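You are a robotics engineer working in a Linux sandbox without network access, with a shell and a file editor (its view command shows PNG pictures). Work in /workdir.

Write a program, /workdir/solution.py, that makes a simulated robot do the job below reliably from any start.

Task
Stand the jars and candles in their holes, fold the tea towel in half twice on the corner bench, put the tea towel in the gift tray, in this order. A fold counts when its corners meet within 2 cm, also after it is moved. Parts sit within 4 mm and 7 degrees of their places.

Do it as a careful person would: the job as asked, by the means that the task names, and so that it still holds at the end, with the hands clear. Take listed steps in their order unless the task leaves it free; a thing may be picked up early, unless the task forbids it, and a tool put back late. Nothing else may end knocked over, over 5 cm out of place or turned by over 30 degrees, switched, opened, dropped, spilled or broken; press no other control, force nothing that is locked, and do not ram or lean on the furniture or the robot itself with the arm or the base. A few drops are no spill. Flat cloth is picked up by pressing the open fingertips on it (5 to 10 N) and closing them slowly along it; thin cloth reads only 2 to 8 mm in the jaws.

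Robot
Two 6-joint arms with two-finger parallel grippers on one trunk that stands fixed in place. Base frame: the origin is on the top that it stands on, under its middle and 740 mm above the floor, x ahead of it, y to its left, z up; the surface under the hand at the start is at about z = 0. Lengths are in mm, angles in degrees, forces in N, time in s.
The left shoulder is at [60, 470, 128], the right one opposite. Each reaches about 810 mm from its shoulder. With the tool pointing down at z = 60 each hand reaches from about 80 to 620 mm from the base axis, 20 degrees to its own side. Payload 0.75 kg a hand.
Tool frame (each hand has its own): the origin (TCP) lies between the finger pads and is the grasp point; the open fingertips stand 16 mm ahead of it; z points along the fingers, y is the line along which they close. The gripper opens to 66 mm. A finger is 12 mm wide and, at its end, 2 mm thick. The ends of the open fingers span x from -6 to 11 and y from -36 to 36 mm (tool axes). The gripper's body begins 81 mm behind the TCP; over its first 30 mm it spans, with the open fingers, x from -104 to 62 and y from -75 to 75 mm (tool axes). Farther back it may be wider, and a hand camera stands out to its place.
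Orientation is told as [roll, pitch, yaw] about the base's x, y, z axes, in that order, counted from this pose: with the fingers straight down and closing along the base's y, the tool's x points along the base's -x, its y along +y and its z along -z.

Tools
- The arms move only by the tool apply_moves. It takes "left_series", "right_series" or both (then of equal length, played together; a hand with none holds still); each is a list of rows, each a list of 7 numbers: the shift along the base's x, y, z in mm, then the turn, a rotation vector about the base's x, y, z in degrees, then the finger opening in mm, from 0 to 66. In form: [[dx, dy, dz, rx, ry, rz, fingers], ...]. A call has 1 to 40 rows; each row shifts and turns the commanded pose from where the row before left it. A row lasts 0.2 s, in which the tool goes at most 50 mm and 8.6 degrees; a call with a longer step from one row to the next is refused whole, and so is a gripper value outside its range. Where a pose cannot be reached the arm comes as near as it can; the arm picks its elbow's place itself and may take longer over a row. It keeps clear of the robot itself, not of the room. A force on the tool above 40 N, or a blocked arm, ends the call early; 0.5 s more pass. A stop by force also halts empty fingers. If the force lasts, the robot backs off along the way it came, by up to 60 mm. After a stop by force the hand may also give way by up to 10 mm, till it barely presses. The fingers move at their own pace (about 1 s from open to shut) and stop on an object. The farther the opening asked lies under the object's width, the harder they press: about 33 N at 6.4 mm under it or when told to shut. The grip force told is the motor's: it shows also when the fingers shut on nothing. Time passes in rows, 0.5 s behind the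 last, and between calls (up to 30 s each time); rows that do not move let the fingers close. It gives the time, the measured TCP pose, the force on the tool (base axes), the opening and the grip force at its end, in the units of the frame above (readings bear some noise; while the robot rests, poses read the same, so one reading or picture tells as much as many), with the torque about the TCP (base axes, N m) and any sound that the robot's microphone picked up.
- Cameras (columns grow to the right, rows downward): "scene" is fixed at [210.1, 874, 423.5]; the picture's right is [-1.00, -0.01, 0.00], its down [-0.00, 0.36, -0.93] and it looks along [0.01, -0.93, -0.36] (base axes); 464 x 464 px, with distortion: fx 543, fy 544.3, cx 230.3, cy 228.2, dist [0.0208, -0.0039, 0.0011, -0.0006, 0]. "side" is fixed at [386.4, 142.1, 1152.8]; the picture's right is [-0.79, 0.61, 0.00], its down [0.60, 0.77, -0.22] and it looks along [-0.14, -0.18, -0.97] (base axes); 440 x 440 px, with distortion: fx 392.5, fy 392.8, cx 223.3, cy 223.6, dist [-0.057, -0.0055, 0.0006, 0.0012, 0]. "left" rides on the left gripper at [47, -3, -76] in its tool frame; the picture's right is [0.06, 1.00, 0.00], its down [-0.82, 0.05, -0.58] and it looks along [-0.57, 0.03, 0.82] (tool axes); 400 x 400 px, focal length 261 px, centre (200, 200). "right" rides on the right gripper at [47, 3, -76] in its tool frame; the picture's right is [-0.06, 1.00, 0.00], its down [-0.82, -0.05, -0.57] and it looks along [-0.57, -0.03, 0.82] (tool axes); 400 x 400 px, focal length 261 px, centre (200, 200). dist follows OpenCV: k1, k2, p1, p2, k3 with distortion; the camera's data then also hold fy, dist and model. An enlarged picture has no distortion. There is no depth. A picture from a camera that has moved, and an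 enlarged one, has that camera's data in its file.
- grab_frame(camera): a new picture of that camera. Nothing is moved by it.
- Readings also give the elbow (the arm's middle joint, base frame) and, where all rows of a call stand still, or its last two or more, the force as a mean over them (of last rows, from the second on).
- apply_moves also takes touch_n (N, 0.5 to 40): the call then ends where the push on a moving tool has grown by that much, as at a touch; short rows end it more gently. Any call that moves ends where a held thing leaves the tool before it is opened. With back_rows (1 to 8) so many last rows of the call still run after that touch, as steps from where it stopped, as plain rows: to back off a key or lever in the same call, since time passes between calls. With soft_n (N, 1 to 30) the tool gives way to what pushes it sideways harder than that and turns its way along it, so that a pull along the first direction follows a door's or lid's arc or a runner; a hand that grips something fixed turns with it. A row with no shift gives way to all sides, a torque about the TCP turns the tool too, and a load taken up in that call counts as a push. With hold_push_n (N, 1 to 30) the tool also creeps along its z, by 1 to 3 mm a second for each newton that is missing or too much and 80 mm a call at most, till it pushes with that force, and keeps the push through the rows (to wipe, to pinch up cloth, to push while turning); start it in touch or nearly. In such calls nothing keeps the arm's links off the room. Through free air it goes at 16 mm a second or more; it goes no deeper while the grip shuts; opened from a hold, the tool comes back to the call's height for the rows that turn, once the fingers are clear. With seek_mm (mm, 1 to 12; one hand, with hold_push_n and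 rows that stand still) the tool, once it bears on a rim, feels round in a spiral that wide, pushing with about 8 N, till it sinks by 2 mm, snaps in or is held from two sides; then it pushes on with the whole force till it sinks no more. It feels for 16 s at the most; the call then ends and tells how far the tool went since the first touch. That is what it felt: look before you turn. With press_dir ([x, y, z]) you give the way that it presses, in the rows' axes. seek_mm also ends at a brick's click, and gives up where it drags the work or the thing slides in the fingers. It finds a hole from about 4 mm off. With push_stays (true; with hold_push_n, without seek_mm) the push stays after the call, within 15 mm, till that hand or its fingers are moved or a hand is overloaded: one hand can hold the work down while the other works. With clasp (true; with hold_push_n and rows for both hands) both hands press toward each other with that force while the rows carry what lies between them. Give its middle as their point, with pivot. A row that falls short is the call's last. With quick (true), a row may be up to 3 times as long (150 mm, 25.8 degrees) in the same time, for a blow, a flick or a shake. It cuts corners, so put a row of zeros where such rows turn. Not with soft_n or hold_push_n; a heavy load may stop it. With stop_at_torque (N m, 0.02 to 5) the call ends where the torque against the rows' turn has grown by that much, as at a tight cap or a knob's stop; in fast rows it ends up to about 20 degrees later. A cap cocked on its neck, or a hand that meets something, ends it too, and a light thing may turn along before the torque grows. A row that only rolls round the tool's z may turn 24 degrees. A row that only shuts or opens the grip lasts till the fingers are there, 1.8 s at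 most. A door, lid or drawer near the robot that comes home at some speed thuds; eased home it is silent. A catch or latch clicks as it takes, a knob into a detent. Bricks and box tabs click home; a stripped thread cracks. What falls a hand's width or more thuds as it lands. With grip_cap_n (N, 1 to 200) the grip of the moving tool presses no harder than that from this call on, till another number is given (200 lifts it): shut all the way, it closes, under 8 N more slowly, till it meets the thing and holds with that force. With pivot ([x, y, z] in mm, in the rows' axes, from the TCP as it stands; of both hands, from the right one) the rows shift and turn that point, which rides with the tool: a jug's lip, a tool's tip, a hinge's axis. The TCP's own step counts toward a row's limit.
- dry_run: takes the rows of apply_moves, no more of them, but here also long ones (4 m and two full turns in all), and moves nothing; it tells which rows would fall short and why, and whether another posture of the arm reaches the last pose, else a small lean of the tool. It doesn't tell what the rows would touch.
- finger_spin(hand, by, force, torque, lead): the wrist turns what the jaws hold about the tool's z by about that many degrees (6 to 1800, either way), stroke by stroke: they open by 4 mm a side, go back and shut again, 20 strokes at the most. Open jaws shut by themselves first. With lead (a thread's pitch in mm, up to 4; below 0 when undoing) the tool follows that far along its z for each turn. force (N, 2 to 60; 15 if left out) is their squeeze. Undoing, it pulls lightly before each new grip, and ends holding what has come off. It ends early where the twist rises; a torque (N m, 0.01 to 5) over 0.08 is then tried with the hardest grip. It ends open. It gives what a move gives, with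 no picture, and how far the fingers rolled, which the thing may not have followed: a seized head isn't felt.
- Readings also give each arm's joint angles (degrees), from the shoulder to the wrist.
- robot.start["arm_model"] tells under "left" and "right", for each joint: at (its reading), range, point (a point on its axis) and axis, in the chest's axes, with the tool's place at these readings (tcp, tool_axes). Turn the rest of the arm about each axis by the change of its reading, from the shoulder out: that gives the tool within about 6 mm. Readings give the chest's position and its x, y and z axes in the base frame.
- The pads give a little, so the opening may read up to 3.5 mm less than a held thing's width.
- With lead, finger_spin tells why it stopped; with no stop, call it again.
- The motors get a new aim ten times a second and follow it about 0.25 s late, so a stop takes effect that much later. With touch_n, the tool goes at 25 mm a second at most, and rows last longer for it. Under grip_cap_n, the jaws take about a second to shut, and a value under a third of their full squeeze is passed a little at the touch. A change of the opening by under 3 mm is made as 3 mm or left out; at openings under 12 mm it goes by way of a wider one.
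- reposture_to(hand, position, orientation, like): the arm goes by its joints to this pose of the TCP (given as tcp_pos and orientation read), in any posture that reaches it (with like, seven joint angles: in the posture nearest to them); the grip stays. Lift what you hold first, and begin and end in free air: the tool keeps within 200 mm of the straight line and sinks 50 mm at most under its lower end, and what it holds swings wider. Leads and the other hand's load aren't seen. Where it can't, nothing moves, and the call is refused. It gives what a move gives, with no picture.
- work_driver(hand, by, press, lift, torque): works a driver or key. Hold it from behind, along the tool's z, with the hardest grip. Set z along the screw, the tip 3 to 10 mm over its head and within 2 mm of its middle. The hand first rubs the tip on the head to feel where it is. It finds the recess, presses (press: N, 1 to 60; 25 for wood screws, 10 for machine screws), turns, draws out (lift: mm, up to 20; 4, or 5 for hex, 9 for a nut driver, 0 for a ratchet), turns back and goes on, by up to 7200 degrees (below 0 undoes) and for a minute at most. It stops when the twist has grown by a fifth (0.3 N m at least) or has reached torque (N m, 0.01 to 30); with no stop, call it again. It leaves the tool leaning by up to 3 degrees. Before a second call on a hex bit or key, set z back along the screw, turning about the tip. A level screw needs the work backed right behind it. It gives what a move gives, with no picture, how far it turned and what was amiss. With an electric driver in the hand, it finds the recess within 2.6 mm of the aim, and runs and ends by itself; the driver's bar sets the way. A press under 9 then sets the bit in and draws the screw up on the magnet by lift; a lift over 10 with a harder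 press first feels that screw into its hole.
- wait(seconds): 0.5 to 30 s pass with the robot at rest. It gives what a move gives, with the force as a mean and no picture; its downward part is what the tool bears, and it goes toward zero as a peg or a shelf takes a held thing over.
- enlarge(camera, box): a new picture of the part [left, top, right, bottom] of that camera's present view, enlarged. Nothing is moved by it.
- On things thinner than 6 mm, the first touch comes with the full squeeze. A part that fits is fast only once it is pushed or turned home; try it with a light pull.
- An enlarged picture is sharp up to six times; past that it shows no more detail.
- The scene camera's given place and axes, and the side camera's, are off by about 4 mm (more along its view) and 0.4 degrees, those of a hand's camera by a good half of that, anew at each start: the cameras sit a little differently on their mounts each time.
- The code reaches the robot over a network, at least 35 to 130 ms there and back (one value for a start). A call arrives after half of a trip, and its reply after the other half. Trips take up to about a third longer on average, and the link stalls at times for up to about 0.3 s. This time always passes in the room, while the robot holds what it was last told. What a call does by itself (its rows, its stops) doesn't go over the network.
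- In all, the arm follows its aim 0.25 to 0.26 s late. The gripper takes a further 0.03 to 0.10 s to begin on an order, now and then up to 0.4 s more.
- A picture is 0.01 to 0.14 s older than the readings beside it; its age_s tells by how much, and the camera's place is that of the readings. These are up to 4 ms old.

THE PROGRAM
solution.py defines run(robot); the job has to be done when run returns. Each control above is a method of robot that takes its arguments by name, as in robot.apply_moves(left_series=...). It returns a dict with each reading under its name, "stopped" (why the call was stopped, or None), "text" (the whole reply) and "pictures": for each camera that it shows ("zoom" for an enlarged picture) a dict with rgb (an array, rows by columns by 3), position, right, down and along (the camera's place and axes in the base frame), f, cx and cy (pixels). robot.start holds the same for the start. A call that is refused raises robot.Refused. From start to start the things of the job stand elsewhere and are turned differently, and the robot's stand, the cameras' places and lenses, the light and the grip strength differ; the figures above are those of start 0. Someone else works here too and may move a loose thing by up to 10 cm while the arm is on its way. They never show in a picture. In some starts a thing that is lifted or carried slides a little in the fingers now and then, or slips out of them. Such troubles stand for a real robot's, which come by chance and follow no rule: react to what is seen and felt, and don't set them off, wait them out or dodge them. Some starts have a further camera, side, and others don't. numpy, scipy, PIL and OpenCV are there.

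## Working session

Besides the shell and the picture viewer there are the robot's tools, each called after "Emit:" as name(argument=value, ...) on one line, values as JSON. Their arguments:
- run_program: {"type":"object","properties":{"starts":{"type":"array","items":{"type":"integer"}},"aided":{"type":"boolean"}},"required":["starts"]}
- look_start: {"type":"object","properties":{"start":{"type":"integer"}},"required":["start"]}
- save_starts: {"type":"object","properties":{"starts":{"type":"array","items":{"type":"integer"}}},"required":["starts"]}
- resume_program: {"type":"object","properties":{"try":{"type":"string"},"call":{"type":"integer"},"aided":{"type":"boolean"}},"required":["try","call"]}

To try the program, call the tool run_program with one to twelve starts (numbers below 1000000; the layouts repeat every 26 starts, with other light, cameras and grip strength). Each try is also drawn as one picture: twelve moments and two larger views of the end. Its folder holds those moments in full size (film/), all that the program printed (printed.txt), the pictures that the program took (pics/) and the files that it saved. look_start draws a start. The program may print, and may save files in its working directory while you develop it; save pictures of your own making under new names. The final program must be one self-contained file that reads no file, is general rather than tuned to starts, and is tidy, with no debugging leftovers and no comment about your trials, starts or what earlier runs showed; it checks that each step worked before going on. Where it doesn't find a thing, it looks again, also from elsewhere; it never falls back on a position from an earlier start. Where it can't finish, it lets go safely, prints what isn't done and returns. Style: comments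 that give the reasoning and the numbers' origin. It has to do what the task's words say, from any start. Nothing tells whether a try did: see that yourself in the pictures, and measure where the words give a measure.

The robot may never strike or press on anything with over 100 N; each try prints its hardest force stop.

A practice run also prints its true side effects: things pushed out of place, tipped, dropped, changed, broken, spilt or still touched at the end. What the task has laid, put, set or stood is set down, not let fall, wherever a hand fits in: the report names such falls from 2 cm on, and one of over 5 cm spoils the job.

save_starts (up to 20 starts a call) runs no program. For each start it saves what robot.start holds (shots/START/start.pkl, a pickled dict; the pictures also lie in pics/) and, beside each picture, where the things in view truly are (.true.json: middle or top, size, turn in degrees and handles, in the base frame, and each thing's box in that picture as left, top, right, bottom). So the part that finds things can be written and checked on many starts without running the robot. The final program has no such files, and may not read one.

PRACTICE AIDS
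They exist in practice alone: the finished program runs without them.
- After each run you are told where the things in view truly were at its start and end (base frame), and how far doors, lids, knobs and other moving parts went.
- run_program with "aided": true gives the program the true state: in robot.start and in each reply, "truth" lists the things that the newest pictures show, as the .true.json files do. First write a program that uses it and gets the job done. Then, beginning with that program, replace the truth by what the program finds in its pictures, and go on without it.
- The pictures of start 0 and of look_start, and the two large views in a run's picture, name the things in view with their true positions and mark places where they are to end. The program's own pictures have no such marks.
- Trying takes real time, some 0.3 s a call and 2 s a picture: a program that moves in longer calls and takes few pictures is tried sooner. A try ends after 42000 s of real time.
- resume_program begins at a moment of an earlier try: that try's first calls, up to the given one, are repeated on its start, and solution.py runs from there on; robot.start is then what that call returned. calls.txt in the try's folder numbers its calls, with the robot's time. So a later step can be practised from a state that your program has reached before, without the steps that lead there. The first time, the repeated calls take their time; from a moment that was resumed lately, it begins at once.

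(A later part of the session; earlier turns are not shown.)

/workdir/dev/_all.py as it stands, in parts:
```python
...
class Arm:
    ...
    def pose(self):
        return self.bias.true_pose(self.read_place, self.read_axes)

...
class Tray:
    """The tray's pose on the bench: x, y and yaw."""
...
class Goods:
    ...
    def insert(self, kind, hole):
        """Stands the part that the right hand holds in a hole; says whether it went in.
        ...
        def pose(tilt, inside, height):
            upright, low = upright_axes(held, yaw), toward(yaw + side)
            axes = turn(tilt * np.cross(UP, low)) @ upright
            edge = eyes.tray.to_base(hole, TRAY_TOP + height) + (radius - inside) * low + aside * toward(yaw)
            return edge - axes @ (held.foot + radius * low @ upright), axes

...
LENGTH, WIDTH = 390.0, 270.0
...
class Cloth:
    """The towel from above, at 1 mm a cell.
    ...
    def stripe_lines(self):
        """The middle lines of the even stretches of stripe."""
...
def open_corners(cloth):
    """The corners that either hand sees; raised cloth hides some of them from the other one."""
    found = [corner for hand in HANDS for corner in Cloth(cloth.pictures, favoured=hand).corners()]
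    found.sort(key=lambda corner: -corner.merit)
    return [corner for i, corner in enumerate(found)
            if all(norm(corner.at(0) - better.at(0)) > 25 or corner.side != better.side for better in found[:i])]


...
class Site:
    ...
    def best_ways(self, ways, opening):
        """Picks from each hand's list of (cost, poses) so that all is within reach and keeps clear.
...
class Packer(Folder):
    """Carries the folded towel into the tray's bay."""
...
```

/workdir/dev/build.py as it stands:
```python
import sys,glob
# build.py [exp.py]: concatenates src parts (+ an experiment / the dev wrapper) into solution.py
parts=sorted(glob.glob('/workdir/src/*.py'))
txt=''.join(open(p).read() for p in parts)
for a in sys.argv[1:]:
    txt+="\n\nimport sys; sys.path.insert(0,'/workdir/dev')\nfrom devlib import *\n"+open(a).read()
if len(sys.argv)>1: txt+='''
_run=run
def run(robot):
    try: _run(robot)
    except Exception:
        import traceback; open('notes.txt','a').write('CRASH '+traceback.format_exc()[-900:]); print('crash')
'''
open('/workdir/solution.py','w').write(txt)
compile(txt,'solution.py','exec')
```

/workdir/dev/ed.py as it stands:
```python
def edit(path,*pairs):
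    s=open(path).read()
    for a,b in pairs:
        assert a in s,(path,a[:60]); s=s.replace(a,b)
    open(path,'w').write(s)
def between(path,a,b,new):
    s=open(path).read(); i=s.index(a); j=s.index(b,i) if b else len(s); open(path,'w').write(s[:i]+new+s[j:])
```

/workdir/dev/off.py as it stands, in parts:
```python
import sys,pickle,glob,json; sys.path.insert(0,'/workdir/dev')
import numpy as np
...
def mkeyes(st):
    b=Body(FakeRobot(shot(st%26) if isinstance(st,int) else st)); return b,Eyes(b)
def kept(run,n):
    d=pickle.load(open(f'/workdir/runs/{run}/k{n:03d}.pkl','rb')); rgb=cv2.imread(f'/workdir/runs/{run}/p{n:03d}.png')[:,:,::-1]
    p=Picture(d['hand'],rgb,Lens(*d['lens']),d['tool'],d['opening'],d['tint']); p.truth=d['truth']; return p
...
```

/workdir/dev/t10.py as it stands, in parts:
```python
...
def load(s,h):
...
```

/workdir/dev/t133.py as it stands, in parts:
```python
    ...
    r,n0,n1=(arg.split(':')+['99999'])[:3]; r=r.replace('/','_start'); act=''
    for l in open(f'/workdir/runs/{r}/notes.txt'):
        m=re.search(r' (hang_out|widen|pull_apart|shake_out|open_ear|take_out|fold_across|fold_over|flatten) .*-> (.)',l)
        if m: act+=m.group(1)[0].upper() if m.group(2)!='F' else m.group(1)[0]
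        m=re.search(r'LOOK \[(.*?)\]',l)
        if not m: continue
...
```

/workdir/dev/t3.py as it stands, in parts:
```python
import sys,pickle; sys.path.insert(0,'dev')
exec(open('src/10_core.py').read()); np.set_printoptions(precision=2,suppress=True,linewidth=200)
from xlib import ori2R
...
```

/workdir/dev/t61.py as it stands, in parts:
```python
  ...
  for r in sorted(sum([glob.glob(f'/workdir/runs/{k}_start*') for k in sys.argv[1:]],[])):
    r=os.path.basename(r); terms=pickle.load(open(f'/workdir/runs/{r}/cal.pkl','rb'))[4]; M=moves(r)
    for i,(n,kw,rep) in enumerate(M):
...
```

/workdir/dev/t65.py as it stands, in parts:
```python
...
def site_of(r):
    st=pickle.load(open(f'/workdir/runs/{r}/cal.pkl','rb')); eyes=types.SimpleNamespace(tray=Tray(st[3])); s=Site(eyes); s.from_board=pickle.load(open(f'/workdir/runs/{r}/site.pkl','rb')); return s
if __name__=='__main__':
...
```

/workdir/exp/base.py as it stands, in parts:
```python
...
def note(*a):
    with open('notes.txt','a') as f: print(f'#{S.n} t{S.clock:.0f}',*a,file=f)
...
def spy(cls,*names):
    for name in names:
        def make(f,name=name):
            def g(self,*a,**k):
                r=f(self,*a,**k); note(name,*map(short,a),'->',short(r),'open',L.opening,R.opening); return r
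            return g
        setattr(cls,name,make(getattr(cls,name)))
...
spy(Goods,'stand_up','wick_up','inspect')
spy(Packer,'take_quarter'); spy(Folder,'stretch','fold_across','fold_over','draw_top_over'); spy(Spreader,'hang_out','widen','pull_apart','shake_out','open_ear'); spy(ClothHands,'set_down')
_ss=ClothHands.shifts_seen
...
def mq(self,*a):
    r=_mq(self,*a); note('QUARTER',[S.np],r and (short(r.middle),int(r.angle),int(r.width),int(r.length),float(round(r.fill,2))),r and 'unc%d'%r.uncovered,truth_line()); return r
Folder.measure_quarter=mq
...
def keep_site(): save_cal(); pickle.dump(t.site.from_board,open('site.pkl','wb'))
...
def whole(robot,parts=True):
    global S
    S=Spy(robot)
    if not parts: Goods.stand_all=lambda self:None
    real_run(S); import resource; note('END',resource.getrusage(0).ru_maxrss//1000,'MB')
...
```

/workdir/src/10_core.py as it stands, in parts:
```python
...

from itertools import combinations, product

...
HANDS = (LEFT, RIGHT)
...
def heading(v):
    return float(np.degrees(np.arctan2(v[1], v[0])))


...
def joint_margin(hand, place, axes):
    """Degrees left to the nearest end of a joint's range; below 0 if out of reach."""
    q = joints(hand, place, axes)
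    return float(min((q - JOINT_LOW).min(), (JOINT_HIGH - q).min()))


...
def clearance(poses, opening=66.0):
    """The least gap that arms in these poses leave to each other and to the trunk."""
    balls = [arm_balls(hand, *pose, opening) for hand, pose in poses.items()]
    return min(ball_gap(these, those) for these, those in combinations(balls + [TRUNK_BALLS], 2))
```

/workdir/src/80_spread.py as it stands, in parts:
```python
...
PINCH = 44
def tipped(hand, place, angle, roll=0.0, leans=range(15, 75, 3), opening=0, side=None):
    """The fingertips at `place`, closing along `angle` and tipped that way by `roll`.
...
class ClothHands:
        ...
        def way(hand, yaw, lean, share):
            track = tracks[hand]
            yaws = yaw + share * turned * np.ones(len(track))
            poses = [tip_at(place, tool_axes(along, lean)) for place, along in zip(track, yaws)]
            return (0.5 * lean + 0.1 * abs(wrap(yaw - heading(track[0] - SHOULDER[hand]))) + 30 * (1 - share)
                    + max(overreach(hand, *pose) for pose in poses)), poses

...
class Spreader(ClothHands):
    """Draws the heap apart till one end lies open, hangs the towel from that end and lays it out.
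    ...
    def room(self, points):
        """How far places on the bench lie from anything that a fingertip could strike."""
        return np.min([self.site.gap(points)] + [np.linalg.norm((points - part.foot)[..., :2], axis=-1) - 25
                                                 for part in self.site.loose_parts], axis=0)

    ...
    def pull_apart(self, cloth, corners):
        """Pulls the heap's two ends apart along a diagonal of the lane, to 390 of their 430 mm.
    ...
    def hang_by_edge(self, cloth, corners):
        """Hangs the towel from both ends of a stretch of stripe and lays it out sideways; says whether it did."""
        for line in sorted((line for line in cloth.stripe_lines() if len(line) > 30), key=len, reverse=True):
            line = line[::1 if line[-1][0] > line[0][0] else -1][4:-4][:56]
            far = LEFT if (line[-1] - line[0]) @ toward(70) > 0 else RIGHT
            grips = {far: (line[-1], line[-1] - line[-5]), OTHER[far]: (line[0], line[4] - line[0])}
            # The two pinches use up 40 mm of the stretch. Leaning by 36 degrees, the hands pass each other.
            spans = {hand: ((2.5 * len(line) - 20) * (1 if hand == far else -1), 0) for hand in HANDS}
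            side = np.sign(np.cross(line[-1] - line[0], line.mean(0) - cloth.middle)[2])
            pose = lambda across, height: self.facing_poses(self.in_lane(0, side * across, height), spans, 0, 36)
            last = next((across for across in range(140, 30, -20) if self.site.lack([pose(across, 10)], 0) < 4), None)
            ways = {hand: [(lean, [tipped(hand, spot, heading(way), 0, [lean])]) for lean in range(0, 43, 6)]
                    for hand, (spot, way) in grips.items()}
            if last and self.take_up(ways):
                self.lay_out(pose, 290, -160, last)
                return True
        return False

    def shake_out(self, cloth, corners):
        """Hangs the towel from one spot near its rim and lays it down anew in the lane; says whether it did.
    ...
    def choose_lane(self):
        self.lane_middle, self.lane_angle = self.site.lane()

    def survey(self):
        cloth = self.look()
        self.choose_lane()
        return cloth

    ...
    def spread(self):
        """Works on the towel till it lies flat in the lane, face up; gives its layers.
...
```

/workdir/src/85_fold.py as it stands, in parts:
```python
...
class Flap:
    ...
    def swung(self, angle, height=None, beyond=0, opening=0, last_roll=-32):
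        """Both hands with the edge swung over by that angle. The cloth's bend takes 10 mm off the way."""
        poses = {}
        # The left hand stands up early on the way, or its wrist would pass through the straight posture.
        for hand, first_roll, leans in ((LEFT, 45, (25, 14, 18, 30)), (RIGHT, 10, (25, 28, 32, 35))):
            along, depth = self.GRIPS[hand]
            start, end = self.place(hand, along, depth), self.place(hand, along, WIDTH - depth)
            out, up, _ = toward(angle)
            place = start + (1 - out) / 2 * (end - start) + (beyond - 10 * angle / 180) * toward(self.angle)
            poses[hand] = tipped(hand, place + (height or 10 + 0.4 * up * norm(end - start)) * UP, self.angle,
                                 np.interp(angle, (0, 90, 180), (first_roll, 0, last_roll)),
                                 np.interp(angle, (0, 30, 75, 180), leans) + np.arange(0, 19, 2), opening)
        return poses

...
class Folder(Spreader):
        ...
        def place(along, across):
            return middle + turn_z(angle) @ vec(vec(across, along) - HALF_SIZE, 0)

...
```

```bash
cd /workdir; python3 - <<'E'
import sys; sys.path.insert(0,'dev')
from ed import *
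edit('src/10_core.py',('combinations, product','combinations, cycle, product'))
edit('src/80_spread.py',('''            ways = {hand: [(lean, [tipped(hand, spot, heading(way), 0, [lean])]) for lean in range(0, 43, 6)]
''','''            ways = {hand: [(lean, [tipped(hand, spot, heading(way), 0, [lean])]) for lean in (30, 36, 42)]
'''))
edit('src/85_fold.py',('''            start, end = self.place(hand, along, depth), self.place(hand, along, WIDTH - depth)''','''            start, end = self.place(hand, along, depth), self.place(hand, along + 2, WIDTH - depth)'''),
('''        """Both hands with the edge swung over by that angle. The cloth's bend takes 10 mm off the way."""''','''        """Both hands with the edge swung over by that angle.

        The cloth's bend takes 10 mm off the way, and the grips draw the edge 2 mm toward the crease."""'''))
edit('exp/base.py',("'hang_out','widen'","'hang_by_edge','hang_out','widen'"),("'unc%d'%r.uncovered","'over%.1f unc%d'%(r.overhang,r.uncovered)"))
E
cat > exp/m1.py <<'E'
class Enough(BaseException): pass
def fs(self):
    keep_site()
    c=self.survey(); self.pull_apart(c,open_corners(c)); c=self.survey(); self.shake_out(c,[]); self.spread(); raise Enough
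Packer.fold_and_stow=fs
_sv=Spreader.survey
def sv(self):
    if S.clock>430: raise Enough
    return _sv(self)
Spreader.survey=sv
spy(ClothHands,'take_up')
def run(robot):
    try: whole(robot,False)
    except Enough: note('ABORT')
E
cat > dev/t136.py <<'E'
# dry check of hang_by_edge / shake_out planning on kept states
import sys,re,os; sys.path.insert(0,'/workdir/dev')
from off import *
b,e=mkeyes(0); t=Packer(b,e)
def tu(ways,again=2):
    paths,short=t.site.best_ways(ways,PINCH); print('   short %.0f'%short,{h:(p[0][0].round(),int(joint_margin(h,*p[0]))) for h,p in paths.items()}); t.p={h:p[0] for h,p in paths.items()}; return short<=4
t.take_up=tu
def lo(pose,hang,first,last):
    st=[t.p,pose(0,.7*hang),pose(first,hang+25)]+[pose(first+s*(last-first),4+h*hang) for s,h in ((0.2, 0.88), (0.45, 0.6), (0.75, 0.27), (1, 0.02))]
    mid={h:((st[0][h][0]+st[1][h][0])/2,Rotation.from_matrix([st[0][h][1],st[1][h][1]]).mean().as_matrix()) for h in HANDS}
    print('   lay',last,'clear',[int(clearance(s,0)) for s in [mid]+st],'margin',[int(min(joint_margin(h,*s[h]) for h in HANDS)) for s in [mid]+st],'room',[int(min(t.site.room(h,s[h],0) for h in HANDS)) for s in st])
t.lay_out=lo
for arg in sys.argv[1:]:
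    r,n0,n1=(arg.split(':')+['99999'])[:3]; r=r.replace('/','_start')
    e.survey.tray=Tray(pickle.load(open(f'/workdir/runs/{r}/cal.pkl','rb'))[3]); t.site.from_board=pickle.load(open(f'/workdir/runs/{r}/site.pkl','rb')); t.choose_lane()
    for l in open(f'/workdir/runs/{r}/notes.txt'):
        m=re.search(r'LOOK \[(.*?)\]',l)
        if m and int(n0)<=int(l.split()[0][1:])<=int(n1):
            c=Cloth([kept(r,int(x)) for x in m.group(1).split(',')][-4:]); print(r,l.split()[0],[len(x)*5 for x in c.stripe_lines()]); t.hang_by_edge(c,[])
E
python3 dev/t136.py 148/81:513 146/75:345:390 162/97:512:590
```

```text
148_start81 #541 [105, 90, 70, 70]
148_start81 #557 [195, 225, 90, 50]
   short 0 {'left': (array([441., 138.,  16.]), 18), 'right': (array([307.,  21.,  16.]), 18)}
   lay 140 clear [14, 18, 15, 53, 23, 15, 15, 15] margin [34, 18, 38, 8, 3, 34, 25, 20] room [40, 154, 98, 130, 154, 121, 31]
148_start81 #573 [65, 65, 55, 75, 55]
148_start81 #584 [225, 45, 45, 70]
   short 0 {'left': (array([391., 139.,  16.]), 29), 'right': (array([211., 125.,  16.]), 25)}
   lay 140 clear [18, 24, 15, 53, 23, 15, 15, 15] margin [30, 25, 38, 8, 3, 34, 25, 20] room [36, 154, 98, 130, 154, 121, 31]
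148_start81 #595 [210, 40, 55, 70]
   short 0 {'left': (array([335., 119.,  15.]), 14), 'right': (array([170., 113.,  15.]), 11)}
   lay 140 clear [11, 14, 11, 46, 19, 11, 11, 11] margin [23, 11, 39, 2, 9, 35, 26, 20] room [36, 162, 102, 134, 162, 120, 31]
148_start81 #606 [225, 40, 75, 50]
   short 0 {'left': (array([388., 132.,  16.]), 26), 'right': (array([207., 125.,  16.]), 24)}
   lay 140 clear [16, 21, 15, 53, 23, 15, 15, 15] margin [29, 24, 38, 8, 3, 34, 25, 20] room [39, 154, 98, 130, 154, 121, 31]
148_start81 #621 [60, 130, 70]
148_start81 #632 [145, 105]
148_start81 #647 [65, 45]
148_start81 #658 [60, 65, 60]
146_start75 #349 [320]
   short 0 {'left': (array([490., 134.,  16.]), 25), 'right': (array([214., 147.,  16.]), 21)}
   lay 140 clear [95, 109, 79, 79, 96, 79, 79, 79] margin [27, 21, 31, -7, 10, 28, 20, 18] room [23, 107, 63, 98, 107, 79, 17]
146_start75 #360 [320]
   short 0 {'left': (array([479., 130.,  16.]), 31), 'right': (array([241.,   0.,  16.]), 33)}
   lay 140 clear [85, 102, 79, 79, 96, 79, 79, 79] margin [37, 31, 31, -7, 10, 28, 20, 18] room [28, 107, 63, 98, 107, 79, 17]
146_start75 #375 [75, 55, 35]
146_start75 #386 [215, 65]
   short 0 {'left': (array([442.,  82.,  16.]), 30), 'right': (array([271.,  77.,  16.]), 25)}
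   lay 140 clear [13, 18, 12, 54, 24, 12, 12, 12] margin [30, 25, 36, 8, 5, 32, 24, 22] room [35, 159, 93, 122, 159, 107, 19]
162_start97 #519 [110, 85]
162_start97 #530 [195]
   short 0 {'left': (array([473.,  99.,  15.]), 8), 'right': (array([420., -42.,  16.]), 5)}
   lay 140 clear [14, 16, 8, 29, 8, 8, 8, 8] margin [22, 5, 36, 4, 26, 37, 21, 9] room [34, 169, 169, 169, 169, 102, 20]
162_start97 #541 [195]
   short 0 {'left': (array([471.,  18.,  16.]), 20), 'right': (array([324., -15.,  15.]), 27)}
   lay 140 clear [10, 14, 8, 29, 8, 8, 8, 8] margin [31, 20, 36, 4, 26, 37, 21, 9] room [47, 169, 169, 169, 169, 102, 20]
162_start97 #552 [190]
   short 0 {'left': (array([304., -43.,  16.]), 22), 'right': (array([162., -74.,  15.]), 8)}
   lay 140 clear [8, 10, 8, 29, 8, 8, 8, 8] margin [23, 8, 36, 3, 26, 37, 21, 10] room [47, 172, 172, 172, 172, 102, 20]
162_start97 #567 [45, 80, 130, 45]
162_start97 #579 [305]
   short 8 {'left': (array([426., -11.,  16.]), 21), 'right': (array([ 228., -182.,   16.]), 29)}
```

```bash
cd /workdir; sed -i 's/\[4:-4\]\[:56\]/[4:-4][:52]/; s/self.lay_out(pose, 290, -160, last)/self.lay_out(pose, 280, -130, last)/' src/80_spread.py; python3 dev/t136.py 146/75:345:350; python3 dev/build.py exp/base.py exp/m1.py; python3 dev/lint.py
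```

```text
146_start75 #349 [320]
   short 0 {'left': (array([469., 140.,  16.]), 34), 'right': (array([214., 147.,  16.]), 21)}
   lay 140 clear [69, 80, 62, 92, 73, 62, 62, 62] margin [27, 21, 32, 8, 11, 31, 21, 19] room [20, 117, 85, 117, 117, 88, 17]
undefined os startno 3216
undefined S setup 3217
undefined b setup 3217
undefined e setup 3217
undefined Spy setup 3217
undefined pickle setup 3217
undefined pickle save_cal 3228
undefined e save_cal 3228
undefined b save_cal 3228
undefined pickle keep 3230
undefined b keep 3230
undefined S keep 3230
undefined S note 3234
undefined S truth_line 3236
undefined L g 3257
undefined R g 3257
undefined S mh 3269
undefined S ss 3275
undefined L slip_init 3284
undefined R slip_init 3284
undefined S mq 3288
undefined pickle keep_site 3297
undefined t keep_site 3297
undefined t begin 3298
undefined b begin 3298
undefined e begin 3298
undefined pickle begin 3298
undefined b ji 3303
undefined e mr 3308
undefined t mr 3308
undefined S whole 3316
undefined Spy whole 3316
undefined S sv 3338
unused ['begin', 'last_seen', 'variant']
unused local setup {'L', 'R'}
unused local slip_init {'self'}
unused local begin {'g'}
unused local ji {'L', 't', 'g', 'R', 'e'}
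unused local in_hand {'self'}
unused local shifts_seen {'self'}
unused local hang_by_edge {'corners'}
unused local shake_out {'corners'}
```

Emit:
run_program(starts=[121,122,123,124], aided=true)

```text
start 121: the program ran to its end; ended at 339 s after 162 calls; force stops 0; side effects: none; picture: runs/164_start121/film.png
truly, at the start (base frame, mm): gift tray middle [362.0, -348.0, 12.0], turned -8.0 degrees; jam jar middle [308.0, 301.0, 33.0], turned -92.0 degrees; jam jar middle [382.0, 298.0, 33.0], turned -92.0 degrees; jam jar middle [456.0, 296.0, 33.0], turned -92.0 degrees; beeswax candle middle [305.0, 233.0, 41.0], turned -92.0 degrees; beeswax candle middle [407.0, 242.0, 41.0], turned -120.0 degrees; beeswax candle middle [475.0, 240.0, 41.0], turned -57.0 degrees; tea towel middle [435.0, -110.0, 24.0], its own corners [[457.0, -2.0, 1.0], [385.0, -119.0, 1.0], [444.0, -226.0, 25.0], [543.0, -23.0, 4.0]], 23% lying open; corner bench top [350.0, -72.0, 0.0], turned -90.0 degrees; gift tray top [355.0, -405.0, 6.0], turned -8.0 degrees; plywood goods board middle [381.0, 267.0, 5.0], turned -92.0 degrees
truly, at the end (base frame, mm): gift tray middle [360.0, -403.0, 12.0], turned -7.0 degrees; jam jar middle [308.0, 301.0, 33.0], turned -92.0 degrees; jam jar middle [382.0, 298.0, 33.0], turned -92.0 degrees; jam jar middle [456.0, 296.0, 33.0], turned -92.0 degrees; beeswax candle middle [305.0, 233.0, 41.0], turned -92.0 degrees; beeswax candle middle [407.0, 242.0, 41.0], turned -120.0 degrees; beeswax candle middle [475.0, 240.0, 41.0], turned -57.0 degrees; tea towel middle [386.0, -14.0, 2.0], its own corners [[457.0, 136.0, 3.0], [195.0, 103.0, 2.0], [221.0, -171.0, 1.0], [447.0, -132.0, 8.0]], 81% lying open;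 corner bench top [350.0, -72.0, 0.0], turned -90.0 degrees; gift tray top [353.0, -460.0, 6.0], turned -7.0 degrees; plywood goods board middle [381.0, 267.0, 5.0], turned -92.0 degrees

start 122: the program ran to its end; ended at 441 s after 210 calls; force stops 0; side effects: none; picture: runs/164_start122/film.png
truly, at the start (base frame, mm): gift tray middle [330.0, -461.0, 12.0], turned 13.0 degrees; jam jar middle [322.0, 198.0, 33.0], turned 69.0 degrees; jam jar middle [379.0, 250.0, 33.0], turned -86.0 degrees; jam jar middle [453.0, 255.0, 33.0], turned -86.0 degrees; beeswax candle middle [432.0, 180.0, 41.0], turned 150.0 degrees; beeswax candle middle [302.0, 261.0, 41.0], turned 177.0 degrees; beeswax candle middle [513.0, 250.0, 35.0], turned 13.0 degrees; tea towel middle [423.0, -45.0, 21.0], its own corners [[437.0, 70.0, 2.0], [368.0, -59.0, 1.0], [444.0, -160.0, 1.0], [454.0, 29.0, 1.0]], 24% lying open; corner bench top [350.0, -72.0, 0.0], turned -90.0 degrees; gift tray top [343.0, -516.0, 6.0], turned 13.0 degrees; plywood goods board middle [382.0, 218.0, 5.0], turned -86.0 degrees; green t-shirt middle [429.0, 460.0, 35.0], its own corners (two of the hem, then the upper outer ends) [[331.0, 438.0, 2.0], [421.0, 425.0, 1.0], [500.0, 389.0, 1.0], [394.0, 558.0, 1.0]], the middle of its top edge [526.0, 499.0, 8.0], 22% lying open
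truly, at the end (base frame, mm): gift tray middle [330.0, -461.0, 12.0], turned 13.0 degrees; jam jar middle [322.0, 198.0, 33.0], turned 69.0 degrees; jam jar middle [379.0, 250.0, 33.0], turned -86.0 degrees; jam jar middle [453.0, 255.0, 33.0], turned -86.0 degrees; beeswax candle middle [432.0, 180.0, 41.0], turned 150.0 degrees; beeswax candle middle [302.0, 261.0, 41.0], turned 177.0 degrees; beeswax candle middle [513.0, 250.0, 35.0], turned 13.0 degrees; tea towel middle [312.0, -26.0, 12.0], its own corners [[245.0, -63.0, 3.0], [427.0, -12.0, 22.0], [421.0, -4.0, 29.0], [111.0, -91.0, 2.0]], 36% lying open; corner bench top [350.0, -72.0, 0.0], turned -90.0 degrees; gift tray top [343.0, -516.0, 6.0], turned 13.0 degrees; plywood goods board middle [382.0, 218.0, 5.0], turned -86.0 degrees; green t-shirt middle [429.0, 460.0, 35.0], its own corners (two of the hem, then the upper outer ends) [[331.0, 438.0, 2.0], [421.0, 425.0, 1.0], [500.0, 389.0, 1.0], [394.0, 558.0, 1.0]], the middle of its top edge [526.0, 499.0, 8.0], 22% lying open

start 123: the program ran to its end; ended at 353 s after 164 calls; force stops 0; side effects: none; picture: runs/164_start123/film.png
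truly, at the start (base frame, mm): gift tray middle [346.0, -229.0, 12.0], turned 180.0 degrees; jam jar middle [306.0, 294.0, 33.0], turned -90.0 degrees; jam jar middle [380.0, 294.0, 33.0], turned -90.0 degrees; jam jar middle [464.0, 311.0, 33.0], turned 8.0 degrees; beeswax candle middle [442.0, 234.0, 41.0], turned -165.0 degrees; beeswax candle middle [380.0, 226.0, 41.0], turned -90.0 degrees; beeswax candle middle [362.0, 172.0, 35.0], turned -15.0 degrees; tea towel middle [430.0, 12.0, 24.0], its own corners [[449.0, 119.0, 1.0], [377.0, -6.0, 1.0], [421.0, -116.0, 7.0], [485.0, 68.0, 2.0]], 21% lying open; corner bench top [350.0, -72.0, 0.0], turned -90.0 degrees; gift tray top [347.0, -172.0, 6.0], turned 180.0 degrees; plywood goods board middle [380.0, 262.0, 5.0], turned -90.0 degrees; green t-shirt middle [429.0, 460.0, 35.0], its own corners (two of the hem, then the upper outer ends) [[331.0, 438.0, 2.0], [421.0, 425.0, 1.0], [500.0, 389.0, 1.0], [394.0, 558.0, 1.0]], the middle of its top edge [526.0, 499.0, 8.0], 22% lying open
truly, at the end (base frame, mm): gift tray middle [323.0, -364.0, 12.0], turned -179.0 degrees; jam jar middle [306.0, 294.0, 33.0], turned -90.0 degrees; jam jar middle [380.0, 294.0, 33.0], turned -90.0 degrees; jam jar middle [464.0, 311.0, 33.0], turned 8.0 degrees; beeswax candle middle [442.0, 234.0, 41.0], turned -165.0 degrees; beeswax candle middle [380.0, 226.0, 41.0], turned -90.0 degrees; beeswax candle middle [362.0, 172.0, 35.0], turned -15.0 degrees; tea towel middle [380.0, -25.0, 2.0], its own corners [[439.0, 108.0, 6.0], [197.0, 102.0, 5.0], [201.0, -169.0, 1.0], [463.0, -149.0, 13.0]], 81% lying open; corner bench top [350.0, -72.0, 0.0], turned -90.0 degrees; gift tray top [322.0, -307.0, 6.0], turned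 -179.0 degrees; plywood goods board middle [380.0, 262.0, 5.0], turned -90.0 degrees

start 124: the program ran to its end; ended at 432 s after 181 calls; force stops 0; side effects: none; picture: runs/164_start124/film.png
truly, at the start (base frame, mm): gift tray middle [388.0, -351.0, 12.0], turned 86.0 degrees; jam jar middle [289.0, 297.0, 33.0], turned -23.0 degrees; jam jar middle [366.0, 295.0, 33.0], turned -124.0 degrees; jam jar middle [459.0, 262.0, 33.0], turned 20.0 degrees; beeswax candle middle [330.0, 232.0, 41.0], turned 167.0 degrees; beeswax candle middle [368.0, 212.0, 41.0], turned -97.0 degrees; beeswax candle middle [419.0, 216.0, 41.0], turned 87.0 degrees; tea towel middle [381.0, -17.0, 23.0], its own corners [[401.0, 87.0, 2.0], [331.0, -36.0, 1.0], [391.0, -148.0, 1.0], [469.0, 39.0, 1.0]], 23% lying open; corner bench top [350.0, -72.0, 0.0], turned -90.0 degrees; gift tray top [445.0, -355.0, 6.0], turned 86.0 degrees; plywood goods board middle [372.0, 247.0, 5.0], turned -97.0 degrees; green t-shirt middle [428.0, 460.0, 35.0], its own corners (two of the hem, then the upper outer ends) [[331.0, 439.0, 2.0], [421.0, 425.0, 1.0], [500.0, 389.0, 1.0], [394.0, 558.0, 1.0]], the middle of its top edge [526.0, 499.0, 8.0], 22% lying open
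truly, at the end (base frame, mm): gift tray middle [382.0, -414.0, 12.0], turned 85.0 degrees; jam jar middle [289.0, 297.0, 33.0], turned -23.0 degrees; jam jar middle [366.0, 295.0, 33.0], turned -124.0 degrees; jam jar middle [459.0, 262.0, 33.0], turned 20.0 degrees; beeswax candle middle [330.0, 232.0, 41.0], turned 167.0 degrees; beeswax candle middle [368.0, 212.0, 41.0], turned -97.0 degrees; beeswax candle middle [419.0, 216.0, 41.0], turned 87.0 degrees; tea towel middle [352.0, -77.0, 6.0], its own corners [[565.0, -92.0, 7.0], [243.0, -150.0, 1.0], [125.0, -89.0, 5.0], [457.0, 107.0, 7.0]], 68% lying open; corner bench top [350.0, -72.0, 0.0], turned -90.0 degrees; gift tray top [439.0, -419.0, 6.0], turned 85.0 degrees; plywood goods board middle [372.0, 247.0, 5.0], turned -97.0 degrees; green t-shirt middle [428.0, 460.0, 35.0], its own corners (two of the hem, then the upper outer ends) [[331.0, 439.0, 2.0], [421.0, 425.0, 1.0], [500.0, 389.0, 1.0], [394.0, 558.0, 1.0]], the middle of its top edge [526.0, 499.0, 8.0], 22% lying open
```

```bash
cd /workdir; sed -i "s/(hang_out|widen/(hang_by_edge|hang_out|widen/; s/if m: act+=m.group(1)\[0\].upper() if m.group(2)!='F' else m.group(1)\[0\]/if m: k='l' if 'edge' in m.group(1) else m.group(1)[0]; act+=k.upper() if m.group(2)!='F' else k/" dev/t133.py; python3 dev/t133.py 7 164/121:55 164/122:50 164/123:55 164/124:55; grep -hE "SLIP|STOP|REACH|SHORT" runs/164_start*/notes.txt | cut -c1-120 | head -30; python3 -c "
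import cv2;i=cv2.imread('/workdir/viz/a.png');cv2.imwrite('/workdir/viz/a.png',cv2.resize(i,None,fx=.85,fy=.85,interpolation=cv2.INTER_AREA))"
```

```text
#43 t71 SHORT ['left', 'right'] 4 [(24, 20), (40, 0)]
#57 t110 REACH right row 21: the arm is stretched; short by 9.0 mm and 1.0 degrees)
#58 t111 REACH right row 2: the arm is stretched; short by 10.0 mm and 0.0 degrees)
#64 t126 REACH right row 12: joint 5 at its end (1 is at the shoulder); short by 5.0 mm and
#65 t127 REACH right row 1: joint 5 at its end (1 is at the shoulder); short by 30.0 mm and
#66 t128 REACH right row 1: joint 5 at its end (1 is at the shoulder); short by 28.0 mm and
#76 t148 REACH right row 26: joint 5 at its end (1 is at the shoulder); short by 12.0 mm an
#55 t105 REACH right row 11: joint 5 at its end (1 is at the shoulder); short by 14.0 mm an
#56 t106 REACH right row 1: joint 5 at its end (1 is at the shoulder); short by 18.0 mm and
#57 t107 REACH right row 1: joint 5 at its end (1 is at the shoulder); short by 17.0 mm and
#96 t201 REACH left  row 11: joint 5 at its end (1 is at the shoulder); short by 6.0 mm and
#97 t202 REACH left  row 1: joint 5 at its end (1 is at the shoulder); short by 20.0 mm and
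#98 t202 REACH left  row 1: joint 5 at its end (1 is at the shoulder); short by 21.0 mm and
#160 t332 REACH right row 36: the arm would meet the other arm; short by 3.0 mm and 0.0 degr
#161 t332 REACH right row 1: the arm would meet the other arm; short by 19.0 mm and 4.0 degr
#162 t333 REACH right row 1: the arm would meet the other arm; short by 20.0 mm and 4.0 degr
#163 t334 REACH right row 1: the arm would meet the other arm; short by 9.0 mm and 3.0 degre
#164 t335 REACH right row 1: the arm would meet the other arm; short by 7.0 mm and 1.0 degre
#166 t337 REACH right row 2: the arm would meet the robot's body; short by 0.0 mm and 0.0 de
#167 t338 REACH right row 2: the arm is stretched; short by 13.0 mm and 0.0 degrees)
#168 t341 REACH right row 10: joint 5 at its end (1 is at the shoulder); short by 6.0 mm and
#169 t345 REACH right row 18: the arm is stretched; short by 6.0 mm and 4.0 degrees)
#210 t441 REACH left  row 2: joint 2 at its end (1 is at the shoulder); short by 9.0 mm and 
#82 t171 STOP stopped in row 4 (left hand): the held thing left the tool; the commanded pose is now the 
#83 t175 REACH left  row 13: joint 5 at its end (1 is at the shoulder); short by 11.0 mm an
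#84 t175 REACH left  row 1: joint 5 at its end (1 is at the shoulder); short by 25.0 mm and
#85 t176 REACH left  row 1: joint 5 at its end (1 is at the shoulder); short by 13.0 mm and
#62 t127 REACH right row 11: joint 5 at its end (1 is at the shoulder); short by 10.0 mm an
#63 t128 REACH right row 1: joint 5 at its end (1 is at the shoulder); short by 15.0 mm and
#64 t129 REACH right row 1: joint 5 at its end (1 is at the shoulder); short by 10.0 mm and
```

View /workdir/viz/a.png

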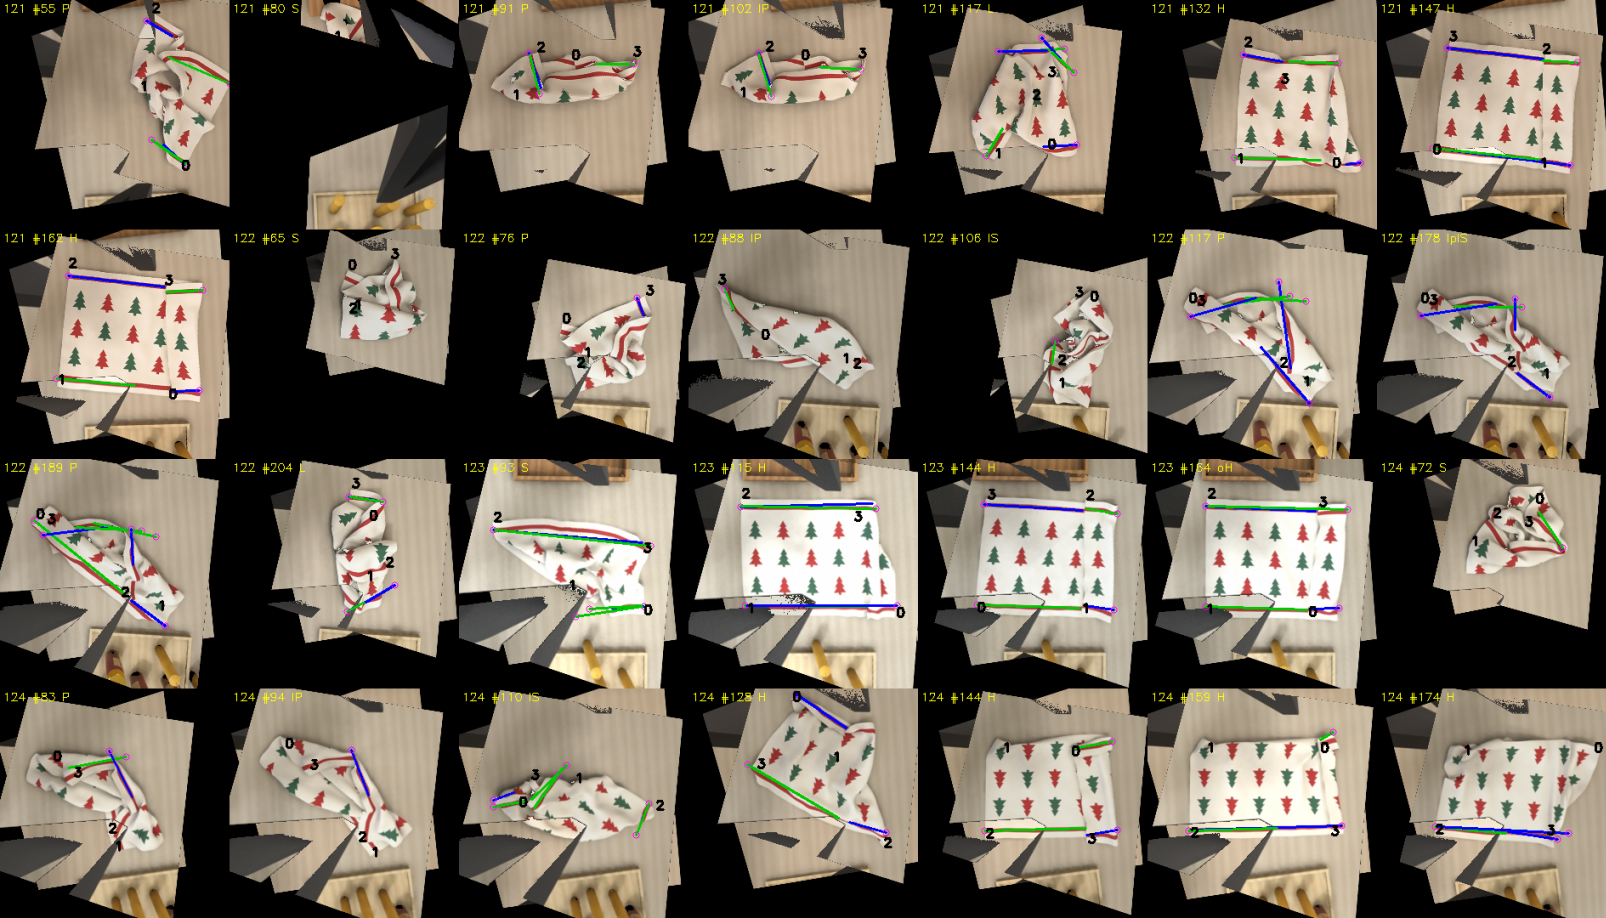

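```bash
cd /workdir; grep -hE "take_up|hang_by|shake|SLIP|STOP|SHORT|pull_apart" runs/164_start122/notes.txt | sed 's/Cloth \[.*\] ->/->/' | cut -c1-150 | tail -22; echo; grep -hE "take_up|hang_|shake|SLIP|STOP|SHORT|FLAT" runs/164_start123/notes.txt | sed 's/Cloth \[.*\] ->/->/; s/take_up.*->/take_up ->/' | cut -c1-150; grep -hE "take_up|hang_|shake|SLIP|STOP|SHORT|FLAT" runs/164_start124/notes.txt | sed 's/Cloth \[.*\] ->/->/; s/take_up.*->/take_up ->/' | cut -c1-150
```

```text
#42 t73 pull_apart -> True open 0.0 0.0
#54 t102 take_up {r:[[50,[[(334,-114,15),]]]..[30,[[(333,-113,16),]]]]} -> {r:[(325,-109,16),]} open 66.1 1.7
#60 t114 shake_out -> True open 66.1 44.2
#71 t140 pull_apart -> True open 0.0 0.0
#76 t146 hang_by_edge -> False open 66.1 66.1
#82 t170 pull_apart -> True open 0.0 0.0
#88 t179 hang_by_edge -> False open 66.1 66.1
#95 t198 take_up {l:[[10,[[(305,32,15),]]]..[70,[[(306,32,16),]]]]} -> {l:[(307,33,16),]} open 2.8 66.1
#101 t209 shake_out -> True open 44.2 66.1
#112 t233 pull_apart -> True open 0.0 0.0
#138 t285 take_up {l:[[30,[[(393,51,16),]]]..[42,[[(390,51,14),]]]], r:[[30,[[(399,-58,16),]]]..[42,[[(402,-58,14),]]]]} -> None open 44.5 43.7
#138 t285 hang_by_edge -> False open 44.5 43.7
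#138 t285 pull_apart -> False open 44.5 43.7
#159 t324 take_up {l:[[30,[[(393,51,16),]]]..[42,[[(390,51,14),]]]], r:[[30,[[(399,-58,16),]]]..[42,[[(402,-58,14),]]]]} -> None open 43.7 44.5
#159 t324 hang_by_edge -> False open 43.7 44.5
#167 t338 take_up {r:[[50,[[(405,4,15),]]]..[30,[[(405,2,16),]]]]} -> {r:[(405,-6,16),]} open 43.7 0.0
#173 t355 shake_out -> True open 43.7 44.0
#184 t379 pull_apart -> True open 0.0 0.0
#195 t406 take_up {l:[[30,[[(332,52,16),]]]..[42,[[(330,55,14),]]]], r:[[30,[[(225,-46,16),]]]..[42,[[(227,-48,14),]]]]} -> {l:[(332,52,16),], r:[(227
#199 t418 hang_by_edge -> True open 43.4 44.0
#210 t441 pull_apart -> True open 0.0 0.0

#76 t156 take_up -> None open 66.0 43.6
#82 t171 STOP stopped in row 4 (left hand): the held thing left the tool; the commanded pose is now the 
#82 t171 take_up -> {l:[(453,81,16),]} open 0.7 43.6
#88 t183 shake_out -> True open 44.2 43.6
#106 t233 take_up -> {l:[(445,86,16),], r:[(440,-81,15),]} open 2.0 2.0
#110 t246 hang_out [C1(496,86,0)L75,C-1(510,-55,0)L372] -> True open 44.2 43.6
#115 t251 FLAT {l:Layer(188,-27,0)a-0.7n12s0.5, r:Layer(184,-29,0)a-0.1n11s1.1} up ears [7, 0]
#135 t290 take_up -> {l:[(267,85,16),], r:[(257,-143,16),]} open 2.3 2.3
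#139 t303 hang_out [C-1(192,85,0)L290,C1(182,-148,0)L312] -> True open 43.6 43.6
#144 t308 FLAT {l:Layer(207,-34,0)a3.1n10s-3.0, r:Layer(205,-35,0)a3.6n11s-2.9} down ears [3, 3]
#155 t335 take_up -> {l:[(273,83,16),], r:[(288,-147,16),]} open 2.0 2.3
#159 t348 hang_out [C-1(198,82,0)L243,C1(214,-153,0)L235] -> True open 43.9 44.2
#164 t353 FLAT {l:Layer(202,-27,0)a1.5n13s-0.5, r:Layer(198,-29,0)a2.2n13s0.4} up ears [3, 0]
#61 t124 take_up -> {r:[(344,-91,16),]} open 65.9 2.6
#67 t137 shake_out -> True open 65.9 43.8
#83 t170 hang_by_edge -> False open 65.4 65.4
#94 t191 hang_by_edge -> False open 65.6 65.9
#94 t191 SHORT ['left'] 1 [(1, 37)]
#101 t214 take_up -> {l:[(378,64,15),]} open 2.6 65.9
#105 t229 shake_out -> True open 44.3 65.9
#116 t259 take_up -> {l:[(486,35,15),], r:[(255,3,16),]} open 1.9 2.6
#120 t273 hang_out [C1(506,11,0)L41,C-1(293,-57,0)L97] -> True open 43.5 44.2
#133 t297 STOP stopped in row 8 (right hand): the held thing left the tool; the commanded pose is now the
#135 t304 take_up -> {l:[(259,-38,16),], r:[(391,-192,16),]} open 2.9 6.1
#139 t318 hang_out [C-1(199,-82,0)L244,C1(311,-244,0)L141] -> True open 43.7 43.8
#150 t346 take_up -> {l:[(482,80,16),], r:[(452,-120,16),]} open 2.2 2.2
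#154 t360 hang_out [C1(528,73,0)L72,C-1(516,-136,0)L92] -> True open 43.8 44.3
#165 t388 take_up -> {l:[(443,65,16),], r:[(474,-139,16),]} open 2.7 4.6
#169 t403 hang_out [C1(518,63,0)L358,C-1(498,-157,0)L36] -> True open 44.3 44.5
#174 t408 SHORT ['left', 'right'] 10 [(-7, 15), (17, 26)]
#174 t408 SHORT ['left'] 10 [(-7, 15)]
```

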